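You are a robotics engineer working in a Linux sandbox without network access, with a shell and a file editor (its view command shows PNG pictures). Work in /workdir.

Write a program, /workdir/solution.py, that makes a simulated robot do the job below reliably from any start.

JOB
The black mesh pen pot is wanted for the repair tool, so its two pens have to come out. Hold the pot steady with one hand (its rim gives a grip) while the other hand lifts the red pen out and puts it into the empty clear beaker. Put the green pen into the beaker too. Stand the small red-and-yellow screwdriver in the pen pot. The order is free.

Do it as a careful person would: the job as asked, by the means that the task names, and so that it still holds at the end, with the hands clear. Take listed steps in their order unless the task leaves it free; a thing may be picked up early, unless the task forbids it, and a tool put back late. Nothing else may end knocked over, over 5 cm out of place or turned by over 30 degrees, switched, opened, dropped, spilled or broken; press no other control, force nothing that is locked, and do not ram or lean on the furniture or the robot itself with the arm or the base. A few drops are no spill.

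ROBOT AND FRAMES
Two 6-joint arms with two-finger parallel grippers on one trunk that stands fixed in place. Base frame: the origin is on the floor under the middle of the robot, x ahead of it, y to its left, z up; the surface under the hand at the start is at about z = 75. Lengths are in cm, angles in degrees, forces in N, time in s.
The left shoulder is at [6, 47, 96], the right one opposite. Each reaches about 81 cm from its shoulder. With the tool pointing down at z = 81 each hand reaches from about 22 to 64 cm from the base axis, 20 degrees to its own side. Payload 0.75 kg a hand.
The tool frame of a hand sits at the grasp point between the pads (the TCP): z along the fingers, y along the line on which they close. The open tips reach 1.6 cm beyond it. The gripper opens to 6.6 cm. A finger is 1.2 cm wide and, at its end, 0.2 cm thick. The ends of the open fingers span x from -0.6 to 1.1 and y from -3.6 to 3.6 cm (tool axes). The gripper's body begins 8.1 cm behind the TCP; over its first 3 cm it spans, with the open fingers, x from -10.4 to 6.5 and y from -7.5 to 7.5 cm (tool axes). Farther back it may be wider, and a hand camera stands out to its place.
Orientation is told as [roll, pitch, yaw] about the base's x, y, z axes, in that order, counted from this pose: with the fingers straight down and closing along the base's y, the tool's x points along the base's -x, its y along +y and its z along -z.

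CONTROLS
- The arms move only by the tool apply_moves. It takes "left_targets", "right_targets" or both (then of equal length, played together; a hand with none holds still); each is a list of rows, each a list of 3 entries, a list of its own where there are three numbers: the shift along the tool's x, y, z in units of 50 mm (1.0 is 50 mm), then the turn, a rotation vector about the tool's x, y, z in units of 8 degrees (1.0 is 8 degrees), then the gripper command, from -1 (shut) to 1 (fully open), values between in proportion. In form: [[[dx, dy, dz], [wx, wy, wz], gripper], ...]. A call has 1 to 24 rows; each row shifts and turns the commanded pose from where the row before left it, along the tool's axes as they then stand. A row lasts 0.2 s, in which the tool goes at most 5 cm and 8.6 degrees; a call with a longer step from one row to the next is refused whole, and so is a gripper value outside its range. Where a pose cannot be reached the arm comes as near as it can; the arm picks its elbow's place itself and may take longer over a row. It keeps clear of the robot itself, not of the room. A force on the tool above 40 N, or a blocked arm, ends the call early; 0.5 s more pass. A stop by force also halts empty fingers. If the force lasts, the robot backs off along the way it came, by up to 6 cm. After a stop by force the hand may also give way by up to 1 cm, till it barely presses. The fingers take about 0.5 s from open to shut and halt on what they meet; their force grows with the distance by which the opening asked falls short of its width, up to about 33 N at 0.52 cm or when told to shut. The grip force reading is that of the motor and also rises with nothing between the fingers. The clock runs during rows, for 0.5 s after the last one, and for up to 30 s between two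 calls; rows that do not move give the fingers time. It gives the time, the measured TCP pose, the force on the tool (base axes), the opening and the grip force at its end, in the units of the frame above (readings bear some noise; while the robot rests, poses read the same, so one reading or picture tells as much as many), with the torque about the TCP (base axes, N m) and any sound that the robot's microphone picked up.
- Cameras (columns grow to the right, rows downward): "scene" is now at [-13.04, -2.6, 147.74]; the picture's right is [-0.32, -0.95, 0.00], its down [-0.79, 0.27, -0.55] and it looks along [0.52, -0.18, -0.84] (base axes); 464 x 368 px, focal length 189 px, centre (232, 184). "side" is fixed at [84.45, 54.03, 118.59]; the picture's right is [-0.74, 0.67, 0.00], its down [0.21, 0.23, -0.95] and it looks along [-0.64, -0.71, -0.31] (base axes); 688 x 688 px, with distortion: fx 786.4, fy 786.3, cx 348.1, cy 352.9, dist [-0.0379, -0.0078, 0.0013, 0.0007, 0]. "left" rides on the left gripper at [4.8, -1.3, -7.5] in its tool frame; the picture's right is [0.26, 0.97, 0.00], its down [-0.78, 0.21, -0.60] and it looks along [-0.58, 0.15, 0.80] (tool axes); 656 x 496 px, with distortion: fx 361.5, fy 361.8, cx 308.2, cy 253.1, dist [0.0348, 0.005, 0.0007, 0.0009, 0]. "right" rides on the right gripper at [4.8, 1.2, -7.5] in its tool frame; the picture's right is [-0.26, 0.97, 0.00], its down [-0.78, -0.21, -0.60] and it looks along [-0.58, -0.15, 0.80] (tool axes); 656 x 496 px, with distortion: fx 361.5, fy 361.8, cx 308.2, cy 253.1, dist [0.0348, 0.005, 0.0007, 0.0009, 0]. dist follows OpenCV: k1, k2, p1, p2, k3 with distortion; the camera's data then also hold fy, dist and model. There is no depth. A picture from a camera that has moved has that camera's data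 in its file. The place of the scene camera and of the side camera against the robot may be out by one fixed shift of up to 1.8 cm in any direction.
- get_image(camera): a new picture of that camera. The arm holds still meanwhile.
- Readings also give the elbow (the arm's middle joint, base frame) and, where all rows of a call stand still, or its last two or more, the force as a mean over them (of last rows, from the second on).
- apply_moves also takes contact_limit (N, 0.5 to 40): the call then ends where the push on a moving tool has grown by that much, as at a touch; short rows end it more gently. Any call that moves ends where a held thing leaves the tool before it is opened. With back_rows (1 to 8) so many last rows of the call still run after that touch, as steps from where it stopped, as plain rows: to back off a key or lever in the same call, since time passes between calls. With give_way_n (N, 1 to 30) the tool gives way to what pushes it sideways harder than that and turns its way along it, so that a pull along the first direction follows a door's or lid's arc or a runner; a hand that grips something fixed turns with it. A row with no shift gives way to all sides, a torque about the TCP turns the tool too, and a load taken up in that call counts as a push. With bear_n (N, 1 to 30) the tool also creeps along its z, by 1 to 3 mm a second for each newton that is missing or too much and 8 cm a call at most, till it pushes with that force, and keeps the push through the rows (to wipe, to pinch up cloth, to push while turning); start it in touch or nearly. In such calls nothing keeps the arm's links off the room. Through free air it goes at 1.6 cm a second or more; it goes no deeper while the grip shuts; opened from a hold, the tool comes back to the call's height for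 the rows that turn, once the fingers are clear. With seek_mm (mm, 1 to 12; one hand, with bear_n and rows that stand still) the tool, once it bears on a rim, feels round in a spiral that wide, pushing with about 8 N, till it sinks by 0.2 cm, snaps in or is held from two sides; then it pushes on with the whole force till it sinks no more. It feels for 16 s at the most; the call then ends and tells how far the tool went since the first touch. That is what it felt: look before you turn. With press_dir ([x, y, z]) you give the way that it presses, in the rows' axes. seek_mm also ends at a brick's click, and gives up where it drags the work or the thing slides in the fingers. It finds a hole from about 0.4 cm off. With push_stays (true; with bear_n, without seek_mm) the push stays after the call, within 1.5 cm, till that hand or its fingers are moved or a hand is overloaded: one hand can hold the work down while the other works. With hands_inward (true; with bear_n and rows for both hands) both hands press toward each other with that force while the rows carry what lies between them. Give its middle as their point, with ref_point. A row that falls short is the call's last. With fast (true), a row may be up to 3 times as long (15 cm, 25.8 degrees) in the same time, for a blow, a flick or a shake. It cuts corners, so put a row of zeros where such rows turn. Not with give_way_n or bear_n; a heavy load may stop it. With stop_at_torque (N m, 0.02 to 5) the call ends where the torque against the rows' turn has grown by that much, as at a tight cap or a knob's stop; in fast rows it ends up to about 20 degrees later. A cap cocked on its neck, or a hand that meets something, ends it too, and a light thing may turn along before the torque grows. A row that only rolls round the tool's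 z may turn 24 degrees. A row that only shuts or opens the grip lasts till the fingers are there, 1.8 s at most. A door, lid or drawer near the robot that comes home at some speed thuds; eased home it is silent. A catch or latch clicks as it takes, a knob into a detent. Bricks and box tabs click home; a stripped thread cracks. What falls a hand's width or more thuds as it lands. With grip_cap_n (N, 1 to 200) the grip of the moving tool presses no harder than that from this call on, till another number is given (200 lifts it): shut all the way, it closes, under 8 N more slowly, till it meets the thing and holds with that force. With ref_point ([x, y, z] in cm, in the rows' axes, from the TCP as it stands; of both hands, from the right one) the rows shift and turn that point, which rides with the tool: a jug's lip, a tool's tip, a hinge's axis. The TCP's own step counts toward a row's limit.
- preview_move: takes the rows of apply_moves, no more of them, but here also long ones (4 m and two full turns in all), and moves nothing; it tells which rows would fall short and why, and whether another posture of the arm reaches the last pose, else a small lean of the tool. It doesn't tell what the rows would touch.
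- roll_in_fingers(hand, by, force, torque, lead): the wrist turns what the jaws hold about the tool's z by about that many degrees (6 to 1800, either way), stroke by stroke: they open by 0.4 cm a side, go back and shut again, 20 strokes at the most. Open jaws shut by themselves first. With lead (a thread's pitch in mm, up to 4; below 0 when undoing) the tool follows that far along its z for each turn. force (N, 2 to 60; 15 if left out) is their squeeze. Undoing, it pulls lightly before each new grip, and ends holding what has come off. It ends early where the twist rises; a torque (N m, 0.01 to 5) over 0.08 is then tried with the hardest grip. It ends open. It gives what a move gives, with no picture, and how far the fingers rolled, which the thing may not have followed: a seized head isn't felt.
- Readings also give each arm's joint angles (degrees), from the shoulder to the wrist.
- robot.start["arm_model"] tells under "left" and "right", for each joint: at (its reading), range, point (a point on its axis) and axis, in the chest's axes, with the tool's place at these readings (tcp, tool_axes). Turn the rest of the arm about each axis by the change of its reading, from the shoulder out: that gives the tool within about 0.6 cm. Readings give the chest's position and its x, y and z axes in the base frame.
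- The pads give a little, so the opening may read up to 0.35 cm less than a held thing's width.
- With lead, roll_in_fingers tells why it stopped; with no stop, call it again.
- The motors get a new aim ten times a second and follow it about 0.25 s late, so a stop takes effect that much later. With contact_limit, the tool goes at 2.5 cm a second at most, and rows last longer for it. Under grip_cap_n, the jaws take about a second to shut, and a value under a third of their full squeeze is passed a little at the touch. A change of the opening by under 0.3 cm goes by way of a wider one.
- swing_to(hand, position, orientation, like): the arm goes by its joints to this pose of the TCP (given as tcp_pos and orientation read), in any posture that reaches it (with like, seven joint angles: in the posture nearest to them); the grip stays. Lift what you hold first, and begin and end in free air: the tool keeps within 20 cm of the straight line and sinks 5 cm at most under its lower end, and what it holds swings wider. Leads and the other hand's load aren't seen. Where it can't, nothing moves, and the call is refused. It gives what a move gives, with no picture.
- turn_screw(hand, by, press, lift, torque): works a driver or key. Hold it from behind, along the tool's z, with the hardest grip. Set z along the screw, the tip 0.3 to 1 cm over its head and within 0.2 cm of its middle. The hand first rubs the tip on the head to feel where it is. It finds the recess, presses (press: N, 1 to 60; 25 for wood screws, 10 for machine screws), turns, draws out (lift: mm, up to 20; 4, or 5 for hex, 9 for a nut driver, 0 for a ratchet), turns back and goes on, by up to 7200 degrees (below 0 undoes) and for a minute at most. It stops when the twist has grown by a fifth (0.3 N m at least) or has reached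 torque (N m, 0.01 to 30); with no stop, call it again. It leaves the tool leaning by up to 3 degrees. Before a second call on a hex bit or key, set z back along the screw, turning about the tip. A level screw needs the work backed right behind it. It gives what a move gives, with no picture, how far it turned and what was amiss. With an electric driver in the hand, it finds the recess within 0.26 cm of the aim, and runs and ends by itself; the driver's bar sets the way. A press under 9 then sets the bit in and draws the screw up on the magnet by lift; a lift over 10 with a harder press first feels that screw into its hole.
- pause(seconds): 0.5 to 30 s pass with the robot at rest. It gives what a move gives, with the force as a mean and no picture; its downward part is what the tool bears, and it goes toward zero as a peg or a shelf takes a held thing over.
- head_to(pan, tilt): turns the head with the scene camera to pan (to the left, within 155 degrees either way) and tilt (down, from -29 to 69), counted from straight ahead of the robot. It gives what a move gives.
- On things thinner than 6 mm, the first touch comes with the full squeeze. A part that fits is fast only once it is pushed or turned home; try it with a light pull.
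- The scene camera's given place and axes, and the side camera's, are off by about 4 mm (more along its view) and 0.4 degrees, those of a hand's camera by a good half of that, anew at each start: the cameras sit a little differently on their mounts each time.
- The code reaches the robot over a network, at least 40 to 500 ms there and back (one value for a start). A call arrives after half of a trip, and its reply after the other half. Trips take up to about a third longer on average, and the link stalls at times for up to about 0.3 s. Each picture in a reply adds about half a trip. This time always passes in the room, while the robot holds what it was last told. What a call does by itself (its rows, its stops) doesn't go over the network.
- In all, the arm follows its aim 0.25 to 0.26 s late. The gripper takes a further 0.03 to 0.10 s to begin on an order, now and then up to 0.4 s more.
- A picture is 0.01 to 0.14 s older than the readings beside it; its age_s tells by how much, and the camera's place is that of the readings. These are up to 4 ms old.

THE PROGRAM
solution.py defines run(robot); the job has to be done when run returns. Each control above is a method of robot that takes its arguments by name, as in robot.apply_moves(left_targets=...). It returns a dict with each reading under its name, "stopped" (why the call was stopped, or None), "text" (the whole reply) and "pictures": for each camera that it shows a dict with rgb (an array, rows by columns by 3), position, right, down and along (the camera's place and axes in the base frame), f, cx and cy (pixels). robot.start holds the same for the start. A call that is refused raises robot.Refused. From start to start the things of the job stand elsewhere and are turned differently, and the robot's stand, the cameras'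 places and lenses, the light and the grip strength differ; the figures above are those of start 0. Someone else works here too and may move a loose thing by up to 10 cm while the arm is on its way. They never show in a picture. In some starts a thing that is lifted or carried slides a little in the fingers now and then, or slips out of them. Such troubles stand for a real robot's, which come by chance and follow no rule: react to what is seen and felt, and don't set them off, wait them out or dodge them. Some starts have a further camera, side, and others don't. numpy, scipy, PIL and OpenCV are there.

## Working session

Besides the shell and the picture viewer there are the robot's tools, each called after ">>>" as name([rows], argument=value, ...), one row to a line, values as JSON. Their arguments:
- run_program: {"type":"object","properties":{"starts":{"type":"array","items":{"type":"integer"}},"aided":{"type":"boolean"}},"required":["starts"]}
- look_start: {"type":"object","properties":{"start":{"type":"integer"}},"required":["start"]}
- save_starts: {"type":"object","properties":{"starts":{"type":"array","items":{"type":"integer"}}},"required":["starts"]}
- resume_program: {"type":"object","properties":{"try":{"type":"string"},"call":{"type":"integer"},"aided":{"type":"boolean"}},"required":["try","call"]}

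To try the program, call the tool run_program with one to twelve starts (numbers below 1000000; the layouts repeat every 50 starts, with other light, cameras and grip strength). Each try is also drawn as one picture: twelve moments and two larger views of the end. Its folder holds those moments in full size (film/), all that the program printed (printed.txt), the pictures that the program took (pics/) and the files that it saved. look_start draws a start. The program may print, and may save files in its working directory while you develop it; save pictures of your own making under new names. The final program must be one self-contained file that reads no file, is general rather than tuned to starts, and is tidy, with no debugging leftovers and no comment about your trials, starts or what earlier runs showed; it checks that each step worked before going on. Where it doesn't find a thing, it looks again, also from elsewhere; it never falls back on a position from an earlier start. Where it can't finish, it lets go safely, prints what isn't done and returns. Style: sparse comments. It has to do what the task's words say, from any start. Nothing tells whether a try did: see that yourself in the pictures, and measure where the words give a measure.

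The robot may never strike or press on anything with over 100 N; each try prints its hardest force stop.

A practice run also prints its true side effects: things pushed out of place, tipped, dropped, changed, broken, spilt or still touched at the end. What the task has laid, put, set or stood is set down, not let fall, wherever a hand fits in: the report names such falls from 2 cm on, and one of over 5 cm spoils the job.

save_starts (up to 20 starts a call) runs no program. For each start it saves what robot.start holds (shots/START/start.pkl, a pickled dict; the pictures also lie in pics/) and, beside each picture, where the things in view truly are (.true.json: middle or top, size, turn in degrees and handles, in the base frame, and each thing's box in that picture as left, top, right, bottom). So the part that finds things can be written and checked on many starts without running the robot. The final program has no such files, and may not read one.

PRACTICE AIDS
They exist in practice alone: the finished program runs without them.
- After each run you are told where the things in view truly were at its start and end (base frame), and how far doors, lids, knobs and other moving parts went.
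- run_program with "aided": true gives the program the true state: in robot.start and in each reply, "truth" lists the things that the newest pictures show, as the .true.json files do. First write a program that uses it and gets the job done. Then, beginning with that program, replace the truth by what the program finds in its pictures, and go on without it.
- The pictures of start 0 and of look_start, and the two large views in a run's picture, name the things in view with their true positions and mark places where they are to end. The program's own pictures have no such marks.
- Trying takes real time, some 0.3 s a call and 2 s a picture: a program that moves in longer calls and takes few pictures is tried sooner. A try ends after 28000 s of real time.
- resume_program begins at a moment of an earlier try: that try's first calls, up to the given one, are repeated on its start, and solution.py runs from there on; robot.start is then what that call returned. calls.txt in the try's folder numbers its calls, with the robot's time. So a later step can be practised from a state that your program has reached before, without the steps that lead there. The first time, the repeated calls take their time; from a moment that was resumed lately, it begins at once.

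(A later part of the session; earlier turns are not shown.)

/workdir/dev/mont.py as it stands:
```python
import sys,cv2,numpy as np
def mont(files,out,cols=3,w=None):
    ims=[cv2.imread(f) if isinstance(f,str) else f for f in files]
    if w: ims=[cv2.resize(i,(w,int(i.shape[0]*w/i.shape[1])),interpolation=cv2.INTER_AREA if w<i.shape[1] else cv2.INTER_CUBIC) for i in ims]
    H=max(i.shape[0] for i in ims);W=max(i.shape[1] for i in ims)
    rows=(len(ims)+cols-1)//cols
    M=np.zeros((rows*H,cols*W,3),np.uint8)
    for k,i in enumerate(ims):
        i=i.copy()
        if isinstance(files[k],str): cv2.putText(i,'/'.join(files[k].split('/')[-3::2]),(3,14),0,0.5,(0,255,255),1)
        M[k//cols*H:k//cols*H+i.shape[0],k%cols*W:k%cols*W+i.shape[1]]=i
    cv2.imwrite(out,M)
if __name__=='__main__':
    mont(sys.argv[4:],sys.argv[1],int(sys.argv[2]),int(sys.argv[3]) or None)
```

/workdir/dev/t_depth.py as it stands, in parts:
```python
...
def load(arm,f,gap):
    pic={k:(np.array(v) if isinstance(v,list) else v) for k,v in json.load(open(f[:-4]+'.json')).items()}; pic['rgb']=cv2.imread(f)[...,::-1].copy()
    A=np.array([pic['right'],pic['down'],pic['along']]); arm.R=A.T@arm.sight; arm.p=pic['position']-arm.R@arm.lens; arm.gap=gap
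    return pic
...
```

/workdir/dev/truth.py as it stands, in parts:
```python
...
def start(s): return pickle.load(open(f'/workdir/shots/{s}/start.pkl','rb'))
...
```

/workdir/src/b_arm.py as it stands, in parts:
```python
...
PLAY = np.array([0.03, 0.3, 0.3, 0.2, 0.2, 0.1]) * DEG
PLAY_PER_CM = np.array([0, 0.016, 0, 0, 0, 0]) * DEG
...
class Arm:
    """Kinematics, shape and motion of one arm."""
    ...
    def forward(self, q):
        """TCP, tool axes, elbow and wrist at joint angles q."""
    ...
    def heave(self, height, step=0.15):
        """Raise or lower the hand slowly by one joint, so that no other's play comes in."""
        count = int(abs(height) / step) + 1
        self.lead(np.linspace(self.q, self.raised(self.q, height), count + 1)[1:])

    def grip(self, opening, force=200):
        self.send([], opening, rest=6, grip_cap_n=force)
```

```bash
cd /workdir && cat src/a_base.py src/b_arm.py src/i_job.py
```

```text
"""Move two pens from the mesh pot to the beaker, then stand the screwdriver in the pot.

Lengths are in cm and angles in radians. The arms' readings are only roughly true, so every
grasp and every placing is aimed by fitting a model of the thing to the hand camera's picture.
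"""
from copy import copy

import cv2
import numpy as np
from numpy.linalg import norm
from scipy.linalg import block_diag
from scipy.spatial.transform import Rotation

DEG = np.pi / 180
UP = np.array([0.0, 0.0, 1.0])
TABLE = 75.0
STAND_FRONT, STAND_TOP = 17.0, 83.5
CLUTTER_FRONT, CLUTTER_TOP = 38.0, 78.7
# Tall things stand along the back of the bench and in its far left corner.
BACK, CORNER_X, CORNER_Y = 76.0, 60.0, 25.0
FULL_GAP = 6.6
RNG = np.random.default_rng(0)


class Trouble(Exception):
    """A step did not work out."""


class NoRoom(Trouble):
    """No free pose, way or view was found."""


def unit(v):
    v = np.asarray(v, float)
    return v / np.maximum(norm(v, axis=-1, keepdims=True), 1e-9)


def dot(a, b):
    return np.sum(a * b, axis=-1)


def turned(R, v):
    return np.einsum("...ij,...j->...i", R, v)


def inverse(R):
    return np.swapaxes(R, -1, -2)


def rotation(vector):
    vector = np.asarray(vector, float)
    return Rotation.from_rotvec(vector.reshape(-1, 3)).as_matrix().reshape(vector.shape + (3,))


def rotvec(R):
    return Rotation.from_matrix(R).as_rotvec()


def about(axis, angle):
    return rotation(np.multiply.outer(angle, np.eye(3)[axis]))


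def frame(z, x):
    z = unit(z)
    y = unit(np.cross(z, x))
    return np.stack(np.broadcast_arrays(np.cross(y, z), y, z), -1)


def heading(azimuth, lean=np.pi / 2):
    """The unit vector that leans from the vertical toward an azimuth."""
    parts = np.cos(azimuth) * np.sin(lean), np.sin(azimuth) * np.sin(lean), np.cos(lean)
    return np.stack(np.broadcast_arrays(*parts), -1)


def angle_between(a, b):
    return np.arccos(np.clip(dot(unit(a), unit(b)), -1, 1))


def outside(a, b):
    """Signed distance from the corner region a < 0, b < 0."""
    return np.hypot(np.maximum(a, 0), np.maximum(b, 0)) + np.minimum(np.maximum(a, b), 0)


def shortfall(value, wanted):
    return np.maximum(wanted - value, 0)


def distances(a, b):
    square = dot(a, a)[..., :, None] + dot(b, b)[..., None, :] - 2 * a @ inverse(b)
    return np.sqrt(np.maximum(square, 0))


def azimuths(n):
    return RNG.uniform(0, 2 * np.pi, n)


def disc(n, radius):
    return heading(azimuths(n)) * radius * np.sqrt(RNG.uniform(size=(n, 1)))
# ---------------------------------------------------------------- arms

# Spheres (x, y, z, radius) in the tool frame: camera housing, hand camera, wrist and rail.
HAND_BODY = np.array(
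    [[x, y, z, 1.9] for x, z in ((-9.2, -11.2), (-7.2, -12.2)) for y in (-1, 1)]
    + [[-4.7, 0, -12.8, 1.7], [5.3, -1.3, -8.1, 1.1], [5.3, 1.3, -8.1, 1.1]]
    + [[-0.4, 0, -12, 3.2], [0, 0, -16, 3.2], [0, 0, -20, 3.6]]
    + [[0, y, -9.2, 2.0] for y in np.linspace(-6.1, 6.1, 6)]
    + [[x, y, -10.2, 1.3] for x in (-2, 2) for y in (-3, 3)])
FINGER = np.array([
    [0.3, 0.2, 1.1, 0.65], [0.2, 0.4, 0.1, 0.85], [0.1, 0.8, -1.2, 1.15], [-0.9, 1.3, -2.8, 1.1],
    [0.8, 1.3, -2.8, 1.1], [-1.4, 1.7, -4.8, 1.5], [1.4, 1.7, -4.8, 1.5], [0, 1.7, -6.8, 2.1]])
FOREARM, HOUSING, FINGERS_AND_LOAD = slice(0, 7), slice(11, 15), slice(11 + len(HAND_BODY), None)
TIP, PINCH = np.array([0.3, 0.0, 1.67]), np.array([0.3, 0.0, 1.22])
# How far friction lets each joint trail its command, and what each cm of outreach adds.
PLAY = np.array([0.03, 0.3, 0.3, 0.2, 0.2, 0.1]) * DEG
PLAY_PER_CM = np.array([0, 0.016, 0, 0, 0, 0]) * DEG
EFFORT = np.array([1, 1, 1, 0.6, 0.5, 0.35])


def finger_frame(p, R, gap, points):
    """How far points lie beyond the fingers' edges, their pads and their tips."""
    x, y, z = np.moveaxis((points - p[..., None, :]) @ R - TIP, -1, 0)
    return 0.96 * np.maximum(x - 0.5 + 0.21 * z, -x - 0.5 + 0.35 * z), abs(y) - gap / 2, z


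def finger_room(p, R, gap, spheres):
    """Clearance between the two wedge-shaped fingers and some spheres."""
    x, y, z = finger_frame(p, R, gap, spheres[:, :3])
    through = np.maximum(-0.097 * z - y, 0.93 * (y - 0.27 + 0.4 * z))
    return (outside(outside(x, through), z) - spheres[:, 3]).min(-1)


def bite(p, R, gap, points):
    """How deep the best placed of some points lies in the space that the fingers close on."""
    x, y, z = finger_frame(p, R, gap, points)
    return -outside(outside(x, y - 0.13), z).min(-1)


class Arm:
    """Kinematics, shape and motion of one arm."""

    def __init__(self, robot, name):
        self.robot, self.name = robot, name
        model = robot.start["arm_model"][name]
        points = np.array(model["point"])
        self.shoulder = points[1] + robot.start["chest position"]
        self.limits = np.delete(model["range"], 2, 0) * DEG
        self.limits[4, 0] = 10 * DEG
        self.upper, self.fore = norm(points[3] - points[1]), norm(points[5] - points[3])
        self.length = norm(model["tcp"] - points[5])
        waist = np.sign(model["axis"][0][2]) * model["at"][0] * DEG
        out, _, up = about(2, -waist) @ (points[3] - points[1])
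        self.crook = np.arctan2(out, up) - model["at"][1] * DEG
        self.read(robot.start)
        self.command = self.p, self.R
        self.slack = np.zeros(6)
        self.tilt = np.zeros(3)
        self.opening = FULL_GAP
        self.other = self.load = self.way_out = None
        self.lens = self.eye = self.sight = None

    def read(self, reply):
        self.p = np.array(reply[self.name + "_tcp_pos"], float)
        self.R = Rotation.from_euler(
            "xyz", reply[self.name + "_orientation"], degrees=True).as_matrix() * [-1, 1, -1]
        self.gap = reply[self.name + "_finger_gap"]
        self.q = self.solve(self.p, self.R)

    def forward(self, q):
        """TCP, tool axes, elbow and wrist at joint angles q."""
        q = np.moveaxis(q, -1, 0)
        elbow = self.shoulder + self.upper * heading(q[0], q[1] + self.crook)
        wrist = elbow + self.fore * heading(q[0], q[1] + q[2])
        R = about(2, q[0]) @ about(1, q[1] + q[2]) @ about(2, q[3])
        R = R @ about(1, q[4]) @ about(2, q[5])
        return wrist + self.length * R[..., 2], R, elbow, wrist

    def solve(self, p, R):
        w = p - self.length * R[..., 2] - self.shoulder
        cosine = (dot(w, w) - self.upper ** 2 - self.fore ** 2) / (2 * self.upper * self.fore)
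        bend = np.arccos(np.clip(cosine, -1, 1))
        waist = np.arctan2(w[..., 1], w[..., 0])
        lift = np.arctan2(norm(w[..., :2], axis=-1), w[..., 2]) - np.arctan2(
            self.fore * np.sin(bend), self.upper + self.fore * np.cos(bend))
        M = inverse(about(2, waist) @ about(1, lift + bend)) @ R
        return np.stack([waist, lift - self.crook, bend + self.crook,
                         np.arctan2(M[..., 1, 2], M[..., 0, 2]),
                         np.arccos(np.clip(M[..., 2, 2], -1, 1)),
                         np.arctan2(M[..., 2, 1], -M[..., 2, 0])], -1)

    def leeway(self, q):
        """How far the posture is from a joint's end, a straight wrist or full stretch."""
        ends = np.minimum(q - self.limits[:, 0], self.limits[:, 1] - q).min(-1) - 6 * DEG
        return np.minimum(ends, (q[..., 2] - self.crook - 18 * DEG) / 2)

    def spheres(self, q, gap=None):
        """Centres and radii: links, body of the hand, fingers, load."""
        p, R, elbow, wrist = self.forward(q)
        finger = FINGER + [0, (self.gap if gap is None else gap) / 2, 0, 0]
        load = [self.load.spheres()] if self.load else []
        local = np.vstack([HAND_BODY, finger, finger * [1, -1, 1, 1]] + load)
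        hand = p[..., None, :] + local[:, :3] @ inverse(R)
        t = np.linspace(0.15, 1, 7)[:, None]
        fore = wrist[..., None, :] * (1 - t) + elbow[..., None, :] * t
        upper = elbow[..., None, :] * (1 - t[::2]) + self.shoulder * t[::2]
        return np.concatenate([fore, upper, hand], -2), np.r_[[3.8] * 7, [5] * 4, local[:, 3]]

    def send(self, poses, opening=None, rest=2, **options):
        """Lead the commanded pose through the poses."""
        self.opening = self.opening if opening is None else opening
        grip = float(np.clip(2 * self.opening / FULL_GAP - 1, -1, 1))
        rows, (p0, R0) = [], self.command
        for p, R in poses + [poses[-1] if poses else self.command] * rest:
            shift, turn = (p - p0) / 5, rotvec(R0.T @ R) / (8 * DEG)
            count = int(max(norm(shift), norm(turn)) / 0.95) + 1
            for axes in R0 @ rotation(np.outer(np.arange(count) / count, turn * 8 * DEG)):
                rows.append([(shift @ axes / count).tolist(), (turn / count).tolist(), grip])
            p0, R0 = p, R
        for first in range(0, len(rows), 24):
            targets = {self.name + "_targets": rows[first:first + 24]}
            reply = self.robot.apply_moves(**targets, **options)
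            self.read(reply)
            if reply["stopped"] or "out of reach" in reply["text"]:
                for arm in (self, self.other):
                    arm.read(reply)
                    arm.command, arm.slack = (arm.p, arm.R), np.zeros(6)
                raise Trouble(f"the {self.name} arm stopped: {reply['stopped'] or 'out of reach'}")
        self.command = p0, R0

    def lead(self, postures, opening=None):
        """Go through postures, aiming past each by the joints' play."""
        bias = self.solve(*self.command) - self.q - self.slack
        aims, last = [], self.q
        for q in postures:
            moving = abs(q - last) > np.where((q - last) * self.slack > 0, 1e-6, 0.08 * DEG)
            play = PLAY + PLAY_PER_CM * norm((self.forward(q)[3] - self.shoulder)[:2])
            self.slack = np.where(moving, np.sign(q - last) * play, self.slack)
            last = np.where(moving, q, last)
            aims.append(last + bias + self.slack)
        self.send(list(zip(*self.forward(np.array(aims))[:2])), opening)

    def follow(self, corners, opening=None):
        """Go straight in joint space from one posture to the next."""
        postures, q = [], self.q
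        for goal in corners:
            p, R = self.forward(np.linspace(q, goal, 21))[:2]
            shift = norm(np.diff(p, axis=0), axis=1).max() / (2.0 if self.load else 3.0)
            turn = max(norm(rotvec(inverse(R[:-1]) @ R[1:]), axis=1).max(), max(abs(goal - q)) / 20)
            # Near full stretch, the joints' friction reads as a large force.
            stretched = min(q[2], goal[2]) - self.crook < 32 * DEG
            count = int(20 * max(shift, turn / (5.5 * DEG)) * (1 + stretched)) + 1
            postures += list(np.linspace(q, goal, count + 1)[1:])
            q = goal
        self.lead(postures, opening)

    def glide(self, p, R, step=1.0, opening=None):
        """Go along a straight line."""
        turn = rotvec(R @ self.R.T)
        count = int(max(norm(p - self.p) / step, norm(turn) / (4 * DEG))) + 1
        t = np.arange(1, count + 1)[:, None] / count
        self.lead(self.solve(self.p + t * (p - self.p), rotation(t * turn) @ self.R), opening)

    def settle(self, p, R):
        for _ in range(3):
            if norm(p - self.p) > 0.19:
                self.glide(p, R)

    def creep(self, p, R):
        """Go on in short stages, and no farther than one in which the hand is held up."""
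        # In the first stage, joints that reverse take up their play.
        way, allowance = p - self.p, 0.25
        for point in np.linspace(self.p, p, int(norm(way) / 0.85) + 2)[1:]:
            self.glide(point, R, step=0.35)
            if (point - self.p) @ unit(way) > (0.65 if self.load else 0.45) + allowance:
                break
            allowance = 0

    def raised(self, q, height):
        """The posture in which the shoulder alone has raised the hand."""
        return q - np.eye(6)[1] * height / norm((self.forward(q)[0] - self.shoulder)[:2])

    def heave(self, height, step=0.15):
        """Raise or lower the hand slowly by one joint, so that no other's play comes in."""
        count = int(abs(height) / step) + 1
        self.lead(np.linspace(self.q, self.raised(self.q, height), count + 1)[1:])

    def grip(self, opening, force=200):
        self.send([], opening, rest=6, grip_cap_n=force)
# ---------------------------------------------------------------- the job

EMPTY_GAP = 0.13
# The screwdriver lies among small parts on a loose sheet, which the fingertips keep clear of.
HOVER = 0.32
PATIENCE = 10


class Job(Lookout):
    def __init__(self, robot):
        super().__init__(robot)
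        self.arms = [self.left, self.right]
        self.goals = dict(zip(self.rods, (self.beaker, self.beaker, self.pot)))
        self.setbacks = dict.fromkeys(self.rods, 0)
        self.taken = self.held_at = self.doubted = None
        self.hold_is_new = False

    def line_up(self, arm, plan, standoff, look):
        """Stand off from a plan's pose, which follows the shift that look(view) finds."""
        total = np.zeros(3)
        for _ in range(4):
            shift = look(self.snap(arm))
            plan.p, total = plan.p + shift, total + shift
            if norm(total) > 2.5:
                raise Trouble("the target has moved")
            steady = norm(shift) < 0.3 and norm(plan.p + standoff - arm.p) < 0.6
            arm.glide(plan.p + standoff, rotation(-arm.tilt) @ plan.R)
            arm.way_out = plan.p + plan.entry
            if steady:
                break

    def close_in(self, arm, plan, look, last_look=None):
        self.line_up(arm, plan, plan.entry, look)
        R = rotation(-arm.tilt) @ plan.R
        if arm.opening == LOOK_GAP:
            arm.grip(PEN_GAP)
        arm.settle(plan.p + 3 * unit(plan.entry), R)
        if last_look:
            plan.p = plan.p + last_look(self.snap(arm))
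            arm.settle(plan.p + 3 * unit(plan.entry), R)
        arm.creep(plan.p, R)
        if norm(plan.p - arm.p) > (1.6 if arm.load else 0.6):
            raise Trouble(f"something is in the way of the {arm.name} hand")

    def sink_onto(self, arm, plan, look, hover):
        """Bring the fingertips down to the table without pressing on what covers it."""
        arm.tilt = np.zeros(3)
        above = arm.forward(arm.raised(plan.q[1], 1.4))[0] - plan.p
        plan.p = plan.p + hover * UP
        self.line_up(arm, plan, plan.entry, look)
        arm.opening = TABLE_GAP
        self.line_up(arm, plan, above, look)
        arm.settle(plan.p + above, plan.R)
        lag = 0
        while (height := arm.p[2] - plan.p[2]) > 0.08:
            before, step = arm.p[2], max(height - 0.6, min(0.7 * height, 0.2), 0.1)
            arm.heave(-step)
            stuck = before - arm.p[2] < 0.04
            lag = max(lag + step - before + arm.p[2], 0)
            if lag > 0.75 or stuck and (lag > 0.4 or height < 0.25 - hover):
                break
        if arm.p[2] - plan.p[2] > 0.65 - hover:
            raise Trouble(f"something is under the {arm.name} hand")

    @staticmethod
    def back_out(arm):
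        way, arm.way_out = arm.way_out, None
        if way is not None:
            arm.glide(way, arm.R)

    def hold_pot(self):
        for arm in self.arms:
            self.rest(arm)
        plans, arm = min(((self.holds(arm), arm) for arm in self.arms),
                         key=lambda option: option[0].least())
        plan, planned = plans.first("to hold the pot"), self.pot.foot
        self.inspect(arm, self.pot, near=plan.q[0])
        if norm(self.pot.foot - planned) > 2.5:
            self.look_into(arm, self.pot, self.contents(self.pot))
            raise Trouble("the pot has moved")
        plan.p = plan.p + self.pot.foot - planned

        def look(view):
            before = self.pot.foot
            if not self.spot_vessel(view, arm, self.pot):
                raise Trouble("the pot's rim is not in sight")
            return self.pot.foot - before

        self.go(arm, plan.q[0], RIM_GAP)
        self.close_in(arm, plan, look)
        self.holder, self.hold_is_new = arm, True
        self.held_at = arm.p, arm.R
        arm.grip(0, force=12)
        if not EMPTY_GAP < arm.gap < 1.2:
            self.release_pot()
            raise Trouble("the fingers missed the pot's rim")

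    def release_pot(self):
        if self.holder:
            arm = self.holder
            if self.room(arm, arm.solve(arm.way_out, arm.R), RIM_GAP, close=True) < 0.5:
                self.attempt(self.rest, arm.other)
            if arm.p[2] > self.held_at[0][2] + 0.6:
                self.attempt(arm.creep, *self.held_at)
            self.holder = None
            arm.grip(RIM_GAP)
            self.back_out(arm)

    @staticmethod
    def check_load(arm, view):
        """Make sure that the rod is still held, and see how it sits in the fingers."""
        rod = arm.load
        if arm.gap < EMPTY_GAP:
            rod.foot, rod.place, arm.load = arm.p + arm.R @ rod.at(6), None, None
            raise Trouble(f"the {rod.name} is not in the fingers")
        x, cover = rod.fit_held(view, rod)
        if cover > 15:
            rod.put(x, arm)

    def pick(self, arm, rod, plan):
        place = rod.place
        neighbours = [other for other in self.rods if other.place is place and other is not rod]

        def look(view):
            point, axis = rod.at(plan.s), rod.axis
            if not self.follow_rod(view, arm, rod):
                raise Trouble(f"the {rod.name} is not where it was")
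            if angle_between(rod.axis, axis) > 12 * DEG:
                raise Trouble(f"the {rod.name} has turned")
            turn = rotation(np.cross(axis, rod.axis) * (place is ON_TABLE))
            plan.R = turn @ plan.R
            return rod.at(plan.s) + turn @ (plan.p - point) - plan.p

        self.go(arm, plan.q[0], LOOK_GAP if place is ON_TABLE or plan.pivot < 0 else PEN_GAP)
        if place is ON_TABLE:
            self.sink_onto(arm, plan, look, HOVER * (rod is self.driver and self.setbacks[rod] < 6))
        else:
            self.close_in(arm, plan, look, look if plan.pivot > 0 else None)
        gap, p, R = arm.opening, arm.p, arm.R
        arm.grip(0)
        if not EMPTY_GAP < arm.gap < 2 * rod.girth + 0.1:
            arm.grip(max(gap, arm.gap + 0.9))
            raise Trouble(f"the fingers missed the {rod.name}")
        self.taken, self.hold_is_new = (p, R, plan.exit), False
        rod.foot, rod.axis = plan.R.T @ (rod.foot - p), plan.R.T @ rod.axis
        rod.foot[1] -= rod.at(plan.s)[1]
        rod.place, arm.load, arm.way_out = arm, rod, p + plan.exit
        if place is ON_TABLE:
            return arm.heave(2.2)
        arm.glide(p + 0.3 * plan.exit, R, step=0.5)
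        self.back_out(arm)
        for other in neighbours:
            self.tell_apart(arm, arm.load, other)

    def tell_apart(self, arm, rod, other):
        """See whether the fingers have lifted the rod, its neighbour or both."""
        view = self.snap(arm)
        own, foreign = (which.fit_held(view, rod)[1] for which in (rod, other))
        if min(own, foreign) > 25 and max(self.setbacks.values()) < PATIENCE / 2:
            self.put_back(arm)
            raise Trouble(f"the {other.name} came along with the {rod.name}")
        if foreign > 2 * max(own, 10):
            held, left = rod.at([0, 1]).ravel(), other.at([0, 1]).ravel()
            rod.put(left, other.place)
            other.put(held, arm)
            arm.load = other

    def put_back(self, arm):
        """Return the held rod to where it was taken from."""
        if arm.load:
            p, R, lift = self.taken
            self.go(arm, arm.solve(p + lift, R))
            arm.creep(p + 0.4 * UP, R)
            if norm(p - arm.p) < 5:
                self.let_go(arm, R, None, 5 * unit(lift))

    @staticmethod
    def let_go(arm, R, place, way_out):
        rod = arm.load
        arm.grip(rod.free_gap)
        rod.foot, rod.axis = arm.p + R @ rod.foot, R @ rod.axis
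        rod.place, arm.load, arm.way_out = place, None, arm.p + way_out

    def stand(self, arm):
        rod, vessel = arm.load, self.goals[arm.load]
        if not self.holder:
            self.rest(arm.other)
        self.check_load(arm, self.snap(arm))
        plans, purpose = self.placings(arm, rod, vessel), f"over the {vessel.name}"
        if self.holder and rod is not self.red:
            worth = 4 if self.contents(self.pot) else 1
            if plans.least() > self.placings(arm, rod, vessel, alone=True).least() + worth:
                return self.release_pot()
        self.check_load(arm, self.inspect(arm, vessel, near=plans.first(purpose).q[0]))
        plan, axis = self.placings(arm, rod, vessel).first(purpose), rod.axis

        def sight_vessel(view, least_shown=20):
            before, wanted = vessel.foot, 0.38 if self.doubted is rod else 0.5
            seen = self.spot_vessel(view, arm, vessel)
            if not seen and vessel.missing(view, arm.tilt, least_shown, wanted):
                self.doubted = rod
                raise Trouble(f"the {vessel.name} is not under the hand")
            return vessel.foot - before

        def look(view):
            before = rod.foot
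            self.check_load(arm, view)
            if angle_between(rod.axis, axis) > 8 * DEG:
                raise Trouble(f"the {rod.name} has turned in the fingers")
            # Little of the vessel shows from here, so a second doubt is left to the closer look.
            shift = sight_vessel(view, 45 if self.doubted is rod else 20)
            return shift - plan.R @ (rod.foot - before)

        self.go(arm, plan.q[0])
        self.close_in(arm, plan, look, sight_vessel)
        self.let_go(arm, plan.R, vessel, plan.exit)
        self.unconfirmed.add(rod)

    def confirm(self, arms, rod):
        self.look_into(self.nearest(arms, rod.foot), rod.place, [rod], least=0.3)
        self.unconfirmed.discard(rod)

    def take(self, arms, rods):
        place = rods[0].place
        if place is not ON_TABLE:
            lost = [rod for rod in self.pens if rod.place is None]
            self.look_into(arms[0], place, self.contents(place) + lost)
        options = [(self.transfers(arm, rod, self.goals[rod], not self.holder), arm, rod)
                   for arm in arms for rod in rods if rod.place is place]
        if not options:
            raise Trouble(f"the {rods[0].name} is not where it was")
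        plans, arm, rod = min(options, key=lambda one: one[0].least() + 2 * rods.index(one[2]))
        if not self.holder:
            self.rest(arm.other)
        elif plans.least() > 10 and not self.hold_is_new:
            if min(self.holds(holder).least() for holder in self.arms) < plans.least() + 3:
                return self.release_pot()
        return self.pick(arm, rod, plans.first(f"to take the {rod.name}"))

    def step(self, todo):
        """Do the next thing that the state of the bench calls for."""
        free = [arm for arm in self.arms if arm is not self.holder]
        for arm in free:
            self.back_out(arm)
        for vessel in self.vessels:
            if vessel.foot is None:
                return self.find_vessel(free, vessel)
        for arm in free:
            if arm.load:
                return self.stand(arm)
        in_pot = [rod for rod in todo if rod in self.pens and rod.place is self.pot]
        if self.holder and not in_pot:
            return self.release_pot()
        for rod in todo:
            if rod.place is self.goals[rod]:
                return self.confirm(free, rod)
        rods = in_pot or todo[:1]
        if rods[0].place is None:
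            return self.find_rod(free, rods[0])
        if in_pot and not self.holder and (self.red in in_pot or self.setbacks[in_pot[0]] < 4):
            return self.hold_pot()
        return self.take(free, rods)

    def undone(self):
        return [rod for rod in self.rods
                if rod.place is not self.goals[rod] or rod in self.unconfirmed]

    def attempt(self, action, *args):
        """Run an action; returns what went wrong, if anything."""
        try:
            action(*args)
        except (Trouble, self.robot.Refused) as trouble:
            print(f"Setback: {trouble}.")
            return trouble
        return None

    def make_room(self):
        if self.holder:
            return self.release_pot()
        for arm in self.arms:
            self.put_back(arm)

    def run(self):
        for arm in self.arms:
            self.attempt(self.tune, arm)
        while todo := [rod for rod in self.undone() if self.setbacks[rod] < PATIENCE]:
            trouble = self.attempt(self.step, todo)
            self.setbacks[todo[0]] += 1 if trouble else 0.1
            if isinstance(trouble, NoRoom):
                self.attempt(self.make_room)
        self.attempt(self.release_pot)
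        for action in (self.put_back, self.back_out, self.rest):
            for arm in self.arms:
                self.attempt(action, arm)
        for rod in self.undone():
            print(f"Not done: the {rod.name} is not in the {self.goals[rod].name}.")
        if not self.undone():
            print("Done: both pens are in the beaker and the screwdriver stands in the pen pot.")


def run(robot):
    Job(robot).run()
```

```bash
cd /workdir && ls runs/044_start211 && cat runs/044_start211/printed.txt && tail -60 runs/044_start211/calls.txt | cut -c1-220; cat dev/x_ease2.py; cat dev/x_margin.py; cat dev/picof.py
```

```text
calls.txt
film
film.png
pics
printed.txt
solution.py
Done: both pens are in the beaker and the screwdriver stands in the pen pot.
94 225.9 s get_image
95 228.3 s apply_moves
96 230.0 s apply_moves
97 231.8 s apply_moves
98 233.7 s apply_moves
99 235.9 s apply_moves
100 238.1 s apply_moves
101 240.3 s apply_moves
102 242.6 s apply_moves
103 247.1 s apply_moves
104 252.4 s apply_moves
105 252.7 s get_image
106 259.0 s apply_moves
107 262.4 s apply_moves
108 265.7 s apply_moves
109 266.0 s get_image
110 268.8 s apply_moves
111 269.1 s get_image
112 278.2 s apply_moves
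113 282.2 s apply_moves
114 282.5 s get_image
115 284.3 s apply_moves
116 284.7 s get_image
117 286.5 s apply_moves
118 286.9 s get_image
119 289.2 s apply_moves
120 289.6 s get_image
121 291.3 s apply_moves
122 291.8 s get_image
123 293.6 s apply_moves
124 295.8 s apply_moves
125 297.5 s apply_moves
126 299.2 s apply_moves
127 300.8 s apply_moves
128 302.3 s apply_moves
129 304.5 s apply_moves
130 308.7 s apply_moves
131 311.2 s apply_moves
132 311.5 s get_image
133 317.3 s apply_moves
134 317.6 s get_image
135 322.4 s apply_moves
136 322.7 s get_image
137 324.8 s apply_moves
138 327.8 s apply_moves
139 329.3 s apply_moves
140 329.8 s get_image
141 331.7 s apply_moves
142 333.1 s apply_moves
143 335.0 s apply_moves
144 336.8 s apply_moves
145 338.5 s apply_moves
146 340.3 s apply_moves
147 342.6 s apply_moves
148 344.8 s apply_moves
149 350.5 s apply_moves
150 352.9 s apply_moves
151 357.0 s apply_moves
152 357.3 s get_image
153 362.2 s apply_moves
def run(robot):
    import pickle
    st=pickle.load(open('/workdir/runs/032_start104/log.pkl','rb'))[0]
    for k in ('arm_model','chest position'): robot.start.setdefault(k,st[k])
    arm=Arm(robot,'right'); arm.other=Arm(robot,'left'); arm.opening=2.2
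    play=PLAY+PLAY_PER_CM*norm((arm.forward(arm.q)[3]-arm.shoulder)[:2])
    arm.slack=np.eye(6)[1]*play; arm.command=arm.forward(arm.q+arm.slack)[:2]
    print('z0',arm.p,robot.start['right_ft_force'])
    last={}
    am=robot.apply_moves
    class W:
        def apply_moves(s,**k):
            o=am(**k); last['o']=o; return o
    arm.robot=W()
    def look(tag):
        o=robot.get_image(camera='scene')
        T=o['truth']; T=T['things'] if isinstance(T,dict) and 'things' in T else T if isinstance(T,list) else [x for v in T.values() for x in v]
        t=[x for x in T if any(w in str(x) for w in ('trigger','small button','red screwdriver'))]
        print(tag,round(arm.p[2],2),arm.gap,[(x['name'][:3],x['centre'],x['yaw'],x['tilt']) for x in t])
    look('start')
    arm.send([],rest=8); look('wait')
    for i in range(4):
        arm.heave(0.1); look('up')
        if arm.p[2]>76.93: break
    arm.grip(0); look('grip')
    arm.heave(2.2); look('lift')
def run(robot):
    j=Job(robot); arm,rod=j.right,j.driver
    j.tune(arm)
    for v,n in zip(j.vessels,('pen pot','lab beaker')):
        T=robot.start['truth']; T=T['things'] if isinstance(T,dict) and 'things' in T else T if isinstance(T,list) else [x for w in T.values() for x in w]
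        v.foot=np.r_[[x for x in T if x['name']==n and 'centre' in x][0]['centre'][:2],75.]
    j.find_rod([arm],rod); j.rest(j.left)
    class Done(Exception): pass
    so=j.sink_onto
    def sink(*a):
        so(*a); z0=arm.p[2]; zs=[]
        for i in range(14):
            arm.heave(-0.1); zs.append(round(z0-arm.p[2],2))
            if i>3 and zs[-1]-zs[-4]<0.07: break
        print('pv %.0f end %.2f'%(a[1].pivot/DEG,z0-a[1].p[2]),*zs); arm.heave(2.5); j.back_out(arm); raise Done
    j.sink_onto=sink
    for sign in (1,-1):
        for k in range(3):
            plans=j.transfers(arm,rod,j.pot,True)
            try: j.pick(arm,rod,plans[plans.pivot*sign>0].first('x'))
            except Done: break
            except Trouble as t: print(t); j.back_out(arm)
import sys,glob
run=sys.argv[1]; calls=[int(l.split()[0]) for l in open(run+'/calls.txt') if 'get_image' in l]
files=[f for f in sorted(glob.glob(run+'/pics/*.png')) if '/000_' not in f]
print(*[f for c,f in zip(calls,files) if int(sys.argv[2])<=c<=int(sys.argv[3])])
```

```bash
cd /workdir && cat runs/044_start262/printed.txt && grep -n "table_grasps" -A42 src/g_plan.py | head -90; cat dev/wrap.py; cat dev/sol_dev.py
```

```text
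Setback: the right arm stopped: stopped in row 7 (right hand): the held thing left the tool; the commanded pose is now the measured one.
Setback: the screwdriver is not in the fingers.
Done: both pens are in the beaker and the screwdriver stands in the pen pot.
183:    def table_grasps(self, arm, rod, alone):
184-        n, across = 1000, unit(np.cross(UP, rod.axis))
185-        z = -UP @ rotation(RNG.uniform(-50, 50, (n, 1)) * DEG * across)
186-        plans = self.pinches(arm, rod, z)
187-        lowest = (plans.p + plans.R @ TIP)[:, 2] - 0.5 * abs(plans.R[:, 2, 0])
188-        touch = np.where((plans.pivot > 0) & (rod is self.driver), TOUCH_FROM_ABOVE, TOUCH)
189-        under = rod.at(plans.s)[:, 2] - rod.radius(plans.s) + touch
190-        plans.p += z * ((under - lowest) / z[:, 2])[:, None]
191-        plans.entry, plans.exit = 5 * unit(UP - z), np.tile(7 * UP, (n, 1))
192-        walls = np.vstack([vessel.spheres() - [0, 0, depth, 0]
193-                           for vessel in self.vessels for depth in (3, 5, 7, 9)])
194-        plans.cost += 6 * barrier(finger_room(plans.p, plans.R, TABLE_GAP, walls), -0.4, 1.2)
195-        return self.rate(arm, plans, TABLE_GAP, alone)
196-
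197-    def rod_grasps(self, arm, rod, alone=False):
198-        n, vessel = 40000, rod.place
199-        if vessel not in self.vessels:
200:            return self.table_grasps(arm, rod, alone)
201-        z = -heading(azimuths(n), np.arccos(RNG.uniform(0.33, 1, n)))
202-        plans = self.pinches(arm, rod, z)
203-        aside = RNG.uniform(-1, 1, (n, 3)) * [0.3, 0.6, 0] * RNG.choice([0, 1, 1], (n, 1))
204-        y, steep = plans.R[..., 1], RNG.choice([0, 0.4, 1, 3], (n, 1))
205-        plans.p += turned(plans.R, aside)
206-        plans.entry = 5 * unit(rod.axis + steep * (UP - y * y[:, 2:]))
207-        plans.exit = np.tile(vessel.foot + (vessel.height + 2.5) * UP - rod.foot, (n, 1))
208-        plans.cost += norm(aside, axis=1) / 2
209-        sight = turned(inverse(plans.R), vessel.foot + 2 * UP - plans.p - plans.entry) - arm.eye
210-        _, down, along = arm.sight @ sight.T
211-        plans.cost += np.minimum(penalty(np.arctan2(down, along), -34 * DEG, -26 * DEG), 4)
212-        body = rod.at(np.linspace(*rod.grips, 12) + 0.25)
213-        plans.cost += 4 * barrier(bite(plans.p, plans.R, PEN_GAP, body), 0.1, 0.65)
214-        rim = vessel.spheres()
215-        rim = rim[norm(rim[:, :3] - rod.at(11), axis=1) < 4]
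216-        plans = plans[finger_room(plans.p, plans.R, PEN_GAP, rim) > 0].best(n)
217-        way = plans.p + np.array([0, 0.12, 0.25, 0.45])[:, None, None] * plans.entry
218-        swept = -bite(way, plans.R, PEN_GAP, rim[:, :3]) - rim[0, 3]
219-        clear = np.minimum(finger_room(way, plans.R, PEN_GAP, rim), swept)
220-        plans.cost += 2 * barrier(clear.min(0), -0.05, 0.4)
221-        ends = TIP + [[x, y * (PEN_GAP / 2 + 0.12), 0] for x in (-0.4, 0, 0.4) for y in (-1, 1)]
222-        ends = plans.p[:, None] + ends @ inverse(plans.R)
223-        for other in self.contents(vessel):
224-            top = other.spheres(36)[20:]
225-            over = finger_room(plans.p + plans.entry, plans.R, PEN_GAP, top)
226-            past = np.cross(other.at(other.length) - ends, unit(plans.entry)[:, None])
227-            plans.cost += barrier(over, 0.3, 1.5) + 8 * penalty(norm(past, axis=2).min(1), 0, 0.8)
228-            if other is not rod:
229-                # A finger that comes down along a neighbour just wedges it aside.
230-                weight = 0.7 + 8 * angle_between(plans.entry, other.axis)
231-                beside = finger_room(way, plans.R, PEN_GAP, top).min(0)
232-                plans.cost += weight * penalty(beside, -1, 0.2)
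233-                plans.cost += 4 * penalty(-bite(way, plans.R, PEN_GAP, top[:, :3]).max(0), 0, 0.65)
234-        plans = plans.best(1500)
235-        plans.cost += self.eye_cost(arm, plans.p + plans.entry, plans.R, rod.at(8)) * (not alone)
236-        plans = self.rate(arm, plans, PEN_GAP, alone)
237-        # At these pivots the rod shows only between the fingers, which have to open for a look.
238-        opened = self.room(arm, plans.q[:, 0], LOOK_GAP, True, alone)
239-        plans.cost += (plans.pivot < 0) * penalty(opened, 0, 1)
240-        return plans
241-
242-    def placings(self, arm, rod, vessel, alone=False):
import pickle,glob,traceback,time,os
import numpy as np
class Rec:
    def __init__(s,robot):
        s._r=robot; s.start=robot.start; s.Refused=robot.Refused; s.log=[]; s.last=robot.start; s.n=0; s.views=[]
    def note(s,**k): s.log.append(('note',k,None))
    def __getattr__(s,n):
        def f(**k):
            o=getattr(s._r,n)(**k); s.log.append((n,k,o)); s.n+=1
            if n!='get_image': s.last=o
            ex=[l for l in o['text'].split('\n') if any(w in l for w in('reach','sound','heard','slip','left the'))]
            if o['stopped'] or ex: s.say('  [call',s.n,n,o['stopped'],ex,']')
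            return o
        return f
    def say(s,*a): print(s.n,*a,file=open('trace.txt','a'))
def load(files):
    g={}
    src='\n\n'.join(open(f).read() for f in files)
    open('/tmp/built.py','w').write(src)
    exec(compile(src,'/tmp/built.py','exec'),g); return g
def spy(g,r):
    import cv2
    np.set_printoptions(precision=2,suppress=True,linewidth=200); os.makedirs('ovl',exist_ok=True)
    def pr(*a): r.say('PRINT',*a); print(r.n,' '.join(map(str,a))[:110])
    g['print']=pr; g['say']=r.say
    def draw(view,uv,col,txt):
        if not hasattr(view,'im'): view.im=(255*(view.picture['rgb'][...,::-1]/255.)**.65).astype(np.uint8).copy(); view.k=0; view.n=r.n
        for u in uv: cv2.circle(view.im,np.round(np.clip(u,-999,999)*16).astype(int).tolist(),12,col,-1,cv2.LINE_AA,4)
        cv2.putText(view.im,f'{view.n} {txt}',(4,488-20*view.k),0,.55,col,1); view.k+=1; cv2.imwrite(f'ovl/{view.n:03d}.jpg',view.im)
    sn=g['Job'].snap
    def snap(s,arm):
        v=sn(s,arm); r.views.append(dict(n=r.n,arm=arm.name,arms={a.name:dict(p=a.p,R=a.R,q=a.q,gap=a.gap,eye=a.eye,lens=a.lens,sight=a.sight,tilt=a.tilt,load=a.load and (a.load.name,a.load.foot,a.load.axis)) for a in s.arms},fits=[])); v.rec=r.views[-1]; draw(v,[],(255,255,255),arm.name); return v
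    g['Job'].snap=snap
    V,R=g['Vessel'],g['Rod']; vf,rf=V.fit,R.fit
    def vfit(s,view,prior,cov,guesses=None):
        o=vf(s,view,prior,cov,guesses)+(s.quality,); x=o[0]; r.say('   ',s.name,'wide' if guesses is not None else '','q',np.round(o[2:],2),'of %d'%(s.foot is not None and s.shown(view,x[3:])),x[:3],'d',x[:3]-prior[:3],'tilt',np.degrees(x[3:]).round(1))
        view.rec['fits'].append((s.name,)+tuple(o)); u,_,c=s.outline(view,x); draw(view,u[c>=0],(0,255,0) if o[2]>.5 else (0,0,255),f'{s.name} {o[2]:.2f}'); return o[:2]
    def rfit(s,view,guesses,spread,tilt,*a):
        x,q=rf(s,view,guesses,spread,tilt,*a); r.say('   ',s.name,'q',round(q,2),x[:3],g['unit'](x[3:]-x[:3]))
        view.rec['fits'].append((s.name,x,tilt,q)); draw(view,s.outline(view,x,tilt)[0],(255,255,0) if q>.45 else (255,0,255),f'{s.name} {q:.2f}'); return x,q
    V.fit,R.fit=vfit,rfit
    fh=R.fit_held
    def hfit(s,view,like):
        x,q=fh(s,view,like); a=g['unit'](x[3:]-x[:3]); r.say('    held',s.name,'cover %.0f s %.1f pv %.0f'%(q,(g['PINCH']-x[:3])@a,np.degrees(np.arctan2(-a[0],-a[2]))))
        if q>10: draw(view,s.outline(view,(view.p+x.reshape(2,3)@view.R.T).ravel(),np.zeros(3))[0],(255,255,0),f'held {s.name} {q:.0f}')
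        return x,q
    R.fit_held=hfit
    tk=g['track']
    def track(view,rods,tilt,spread):
        a=rods[0].at(11.5); q=tk(view,rods,tilt,spread); r.say('    track',len(rods),rods[0].name,'q',round(q,2),'tool shift',(rods[0].at(11.5)-a)@view.R)
        if spread<.2: x=rods[0].at([0,11]).ravel(); view.rec['fits'].append((rods[0].name,x,tilt,q)); draw(view,rods[0].outline(view,x,tilt)[0],(255,255,0),f'track {q:.2f}')
        return q
    g['track']=track
    def wrapm(C,n,after=None):
        f=getattr(C,n)
        def w(s,*a,**k):
            if not after: r.say(n,*[getattr(x,'name',None) or (hasattr(x,'cost') and 'cost %.1f'%x.cost+(' s %.1f pivot %.0f'%(x.s,np.degrees(x.pivot)) if hasattr(x,'pivot') else '')) or '' for x in a])
            o=f(s,*a,**k)
            if after: after(s,*a,**k)
            return o
        setattr(C,n,w)
    for n in 'find_vessel find_rod look_into hold_pot release_pot pick stand close_in sink_onto put_back sort_out'.split():
        if hasattr(g['Job'],n): wrapm(g['Job'],n)
    wrapm(g['Arm'],'glide',lambda s,p,R,*a,**k:r.say('      glide',s.name,p,'err',s.p-p,'F',r.last[s.name+'_ft_force'],'gap',s.gap))
    wrapm(g['Arm'],'heave',lambda s,h,*a,**k:r.say('      heave',s.name,round(h,2),s.p,'gap',s.gap))
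    wrapm(g['Arm'],'grip',lambda s,o,*a,**k:r.say('      grip',s.name,o,'gap',s.gap,r.last[s.name+'_grasp_force']))
def disturb(g,r):
    J=g['Job']; done=set(); rng=np.random.default_rng(int(1e4*abs(r.start['left_tcp_pos'][2]+r.start['right_tcp_pos'][0])))
    def shift(s,th):
        for _ in range(99):
            d=g['heading'](rng.uniform(0,6.3))*rng.uniform(3,9.5)
            if th is s.driver or (22<th.foot[0]+d[0]<38 and all(np.linalg.norm(th.foot+d-v.foot)>10 for v in s.vessels if v is not th)): break
        for x in [th]+s.contents(th): x.foot=x.foot+d
        g['print']('SHIFT',th.name,d[:2].round(1))
    ins=J.inspect
    def inspect(s,arm,*a,**k):
        if getattr(s,'fake',0): s.fake=0; return s.snap(arm)
        return ins(s,arm,*a,**k)
    J.inspect=inspect
    def hook(n,which):
        f=getattr(J,n)
        def w(s,*a):
            th=which(s,*a)
            if th and (n,th.name) not in done: done.add((n,th.name)); shift(s,th); s.fake=th is not s.driver
            try: return f(s,*a)
            finally: s.fake=0
        setattr(J,n,w)
    hook('hold_pot',lambda s:s.pot); hook('stand',lambda s,a:s.goals[a.load]); hook('take',lambda s,a,rods:rods[0] is s.driver and s.driver)
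def go(robot,files,shaken=False):
    g=load(files); r=Rec(robot); spy(g,r)
    if shaken: disturb(g,r)
    try: g['run'](r)
    except Exception as e: r.say(traceback.format_exc()); print('CRASH',repr(e))
    finally:
        for n,k,o in r.log:
            if o and n=='get_image':
                o.pop('text',None)
                for p in o['pictures'].values(): p.pop('rgb')
        pickle.dump(r.views,open('views.pkl','wb')); pickle.dump((robot.start,r.log),open('log.pkl','wb'))
import sys,glob; sys.path.insert(0,'/workdir/dev')
import wrap
def run(robot):
    wrap.go(robot,sorted(glob.glob('/workdir/src/*.py')))
```

```bash
cd /workdir && python dev/picof.py runs/044_start211 110 135; python dev/mont.py /tmp/m.png 3 560 $(python dev/picof.py runs/044_start211 114 134); tail -75 runs/044_start262/calls.txt | awk '{printf "%s:%s:%s ", $1,$2,substr($4,1,1)}'
```

```text
runs/044_start211/pics/138_right.png runs/044_start211/pics/142_right.png runs/044_start211/pics/144_right.png runs/044_start211/pics/146_right.png runs/044_start211/pics/148_right.png runs/044_start211/pics/150_right.png runs/044_start211/pics/161_right.png runs/044_start211/pics/164_right.png
129:274.2:g 130:275.7:a 131:275.8:g 132:277.9:a 133:277.9:g 134:279.5:a 135:281.7:a 136:283.1:a 137:284.4:a 138:285.6:a 139:286.8:a 140:288.8:a 141:292.8:a 142:295.1:a 143:295.2:g 144:298.3:a 145:298.4:g 146:302.1:a 147:302.2:g 148:307.8:a 149:307.9:g 150:313.9:a 151:316.7:a 152:321.7:a 153:321.8:g 154:325.1:a 155:325.2:g 156:328.7:a 157:328.8:g 158:334.7:a 159:335.7:a 160:338.4:a 161:338.4:g 162:341.4:a 163:341.5:g 164:349.9:a 165:351.2:a 166:351.3:g 167:353.0:a 168:353.1:g 169:354.5:a 170:354.7:g 171:356.8:a 172:356.9:g 173:358.3:a 174:358.4:g 175:359.8:a 176:361.0:a 177:363.0:a 178:364.4:a 179:365.8:a 180:367.2:a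 181:369.2:a 182:373.2:a 183:375.4:a 184:375.4:g 185:381.2:a 186:381.3:g 187:385.8:a 188:385.9:g 189:387.7:a 190:390.7:a 191:391.9:a 192:392.0:g 193:393.6:a 194:395.2:a 195:396.8:a 196:398.4:a 197:399.7:a 198:401.7:a 199:403.9:a 200:408.1:a 201:408.1:g 202:414.1:a 203:416.3:a 
```

View /tmp/m.png

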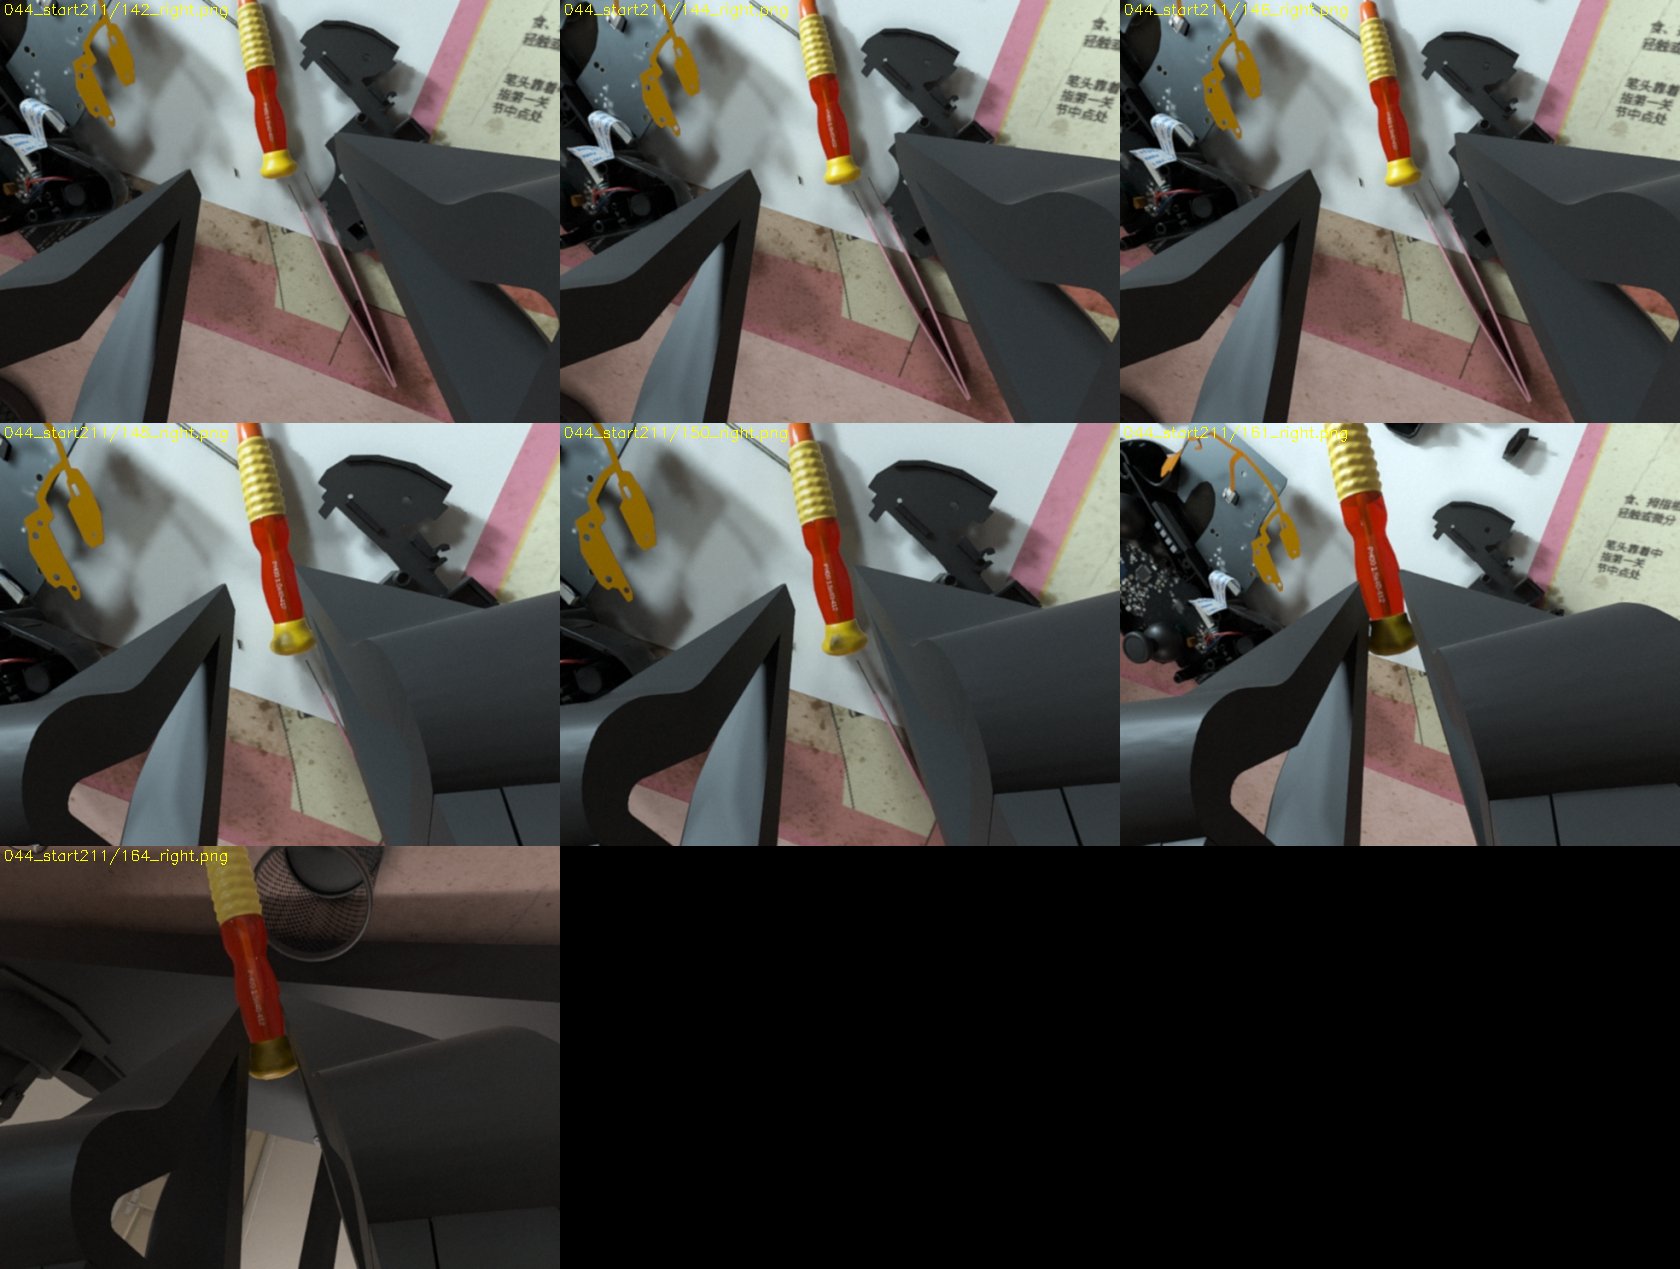

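```bash
cd /workdir && cat > dev/x_p1.py <<'EOF'
def run(robot):
    import pickle
    st=pickle.load(open('/workdir/runs/032_start104/log.pkl','rb'))[0]
    for k in ('arm_model','chest position'): robot.start.setdefault(k,st[k])
    arm=Arm(robot,'right'); arm.other=Arm(robot,'left'); arm.opening=2.2
    play=PLAY+PLAY_PER_CM*norm((arm.forward(arm.q)[3]-arm.shoulder)[:2])
    arm.slack=np.eye(6)[1]*play; arm.command=arm.forward(arm.q+arm.slack)[:2]
    print('z0',arm.p,robot.start['right_ft_force'],robot.start['right_orientation'])
    prev={}
    def look(tag):
        o=robot.get_image(camera='scene')
        T=o['truth']; T=T['things'] if isinstance(T,dict) and 'things' in T else T if isinstance(T,list) else [x for v in T.values() for x in v]
        o=robot.get_image(camera='right')
        T2=o['truth']; T2=T2['things'] if isinstance(T2,dict) and 'things' in T2 else T2 if isinstance(T2,list) else [x for v in T2.values() for x in v]
        out=[]
        for x in T+T2:
            if 'centre' not in x: continue
            v=(x['centre'],x.get('yaw'),x.get('tilt'))
            near=abs(x['centre'][0]-arm.p[0]-4)<12 and abs(x['centre'][1]-arm.p[1])<12
            if near and prev.get(x['name'])!=v: out.append((x['name'],)+v)
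            prev[x['name']]=v
        print(tag,round(arm.p[2],2),arm.gap,*out)
    look('start')
    arm.grip(0); look('grip')
    arm.heave(2.2); look('lift')
EOF
cat src/a_base.py src/b_arm.py dev/x_p1.py > solution.py
```

```text
(no output)
```

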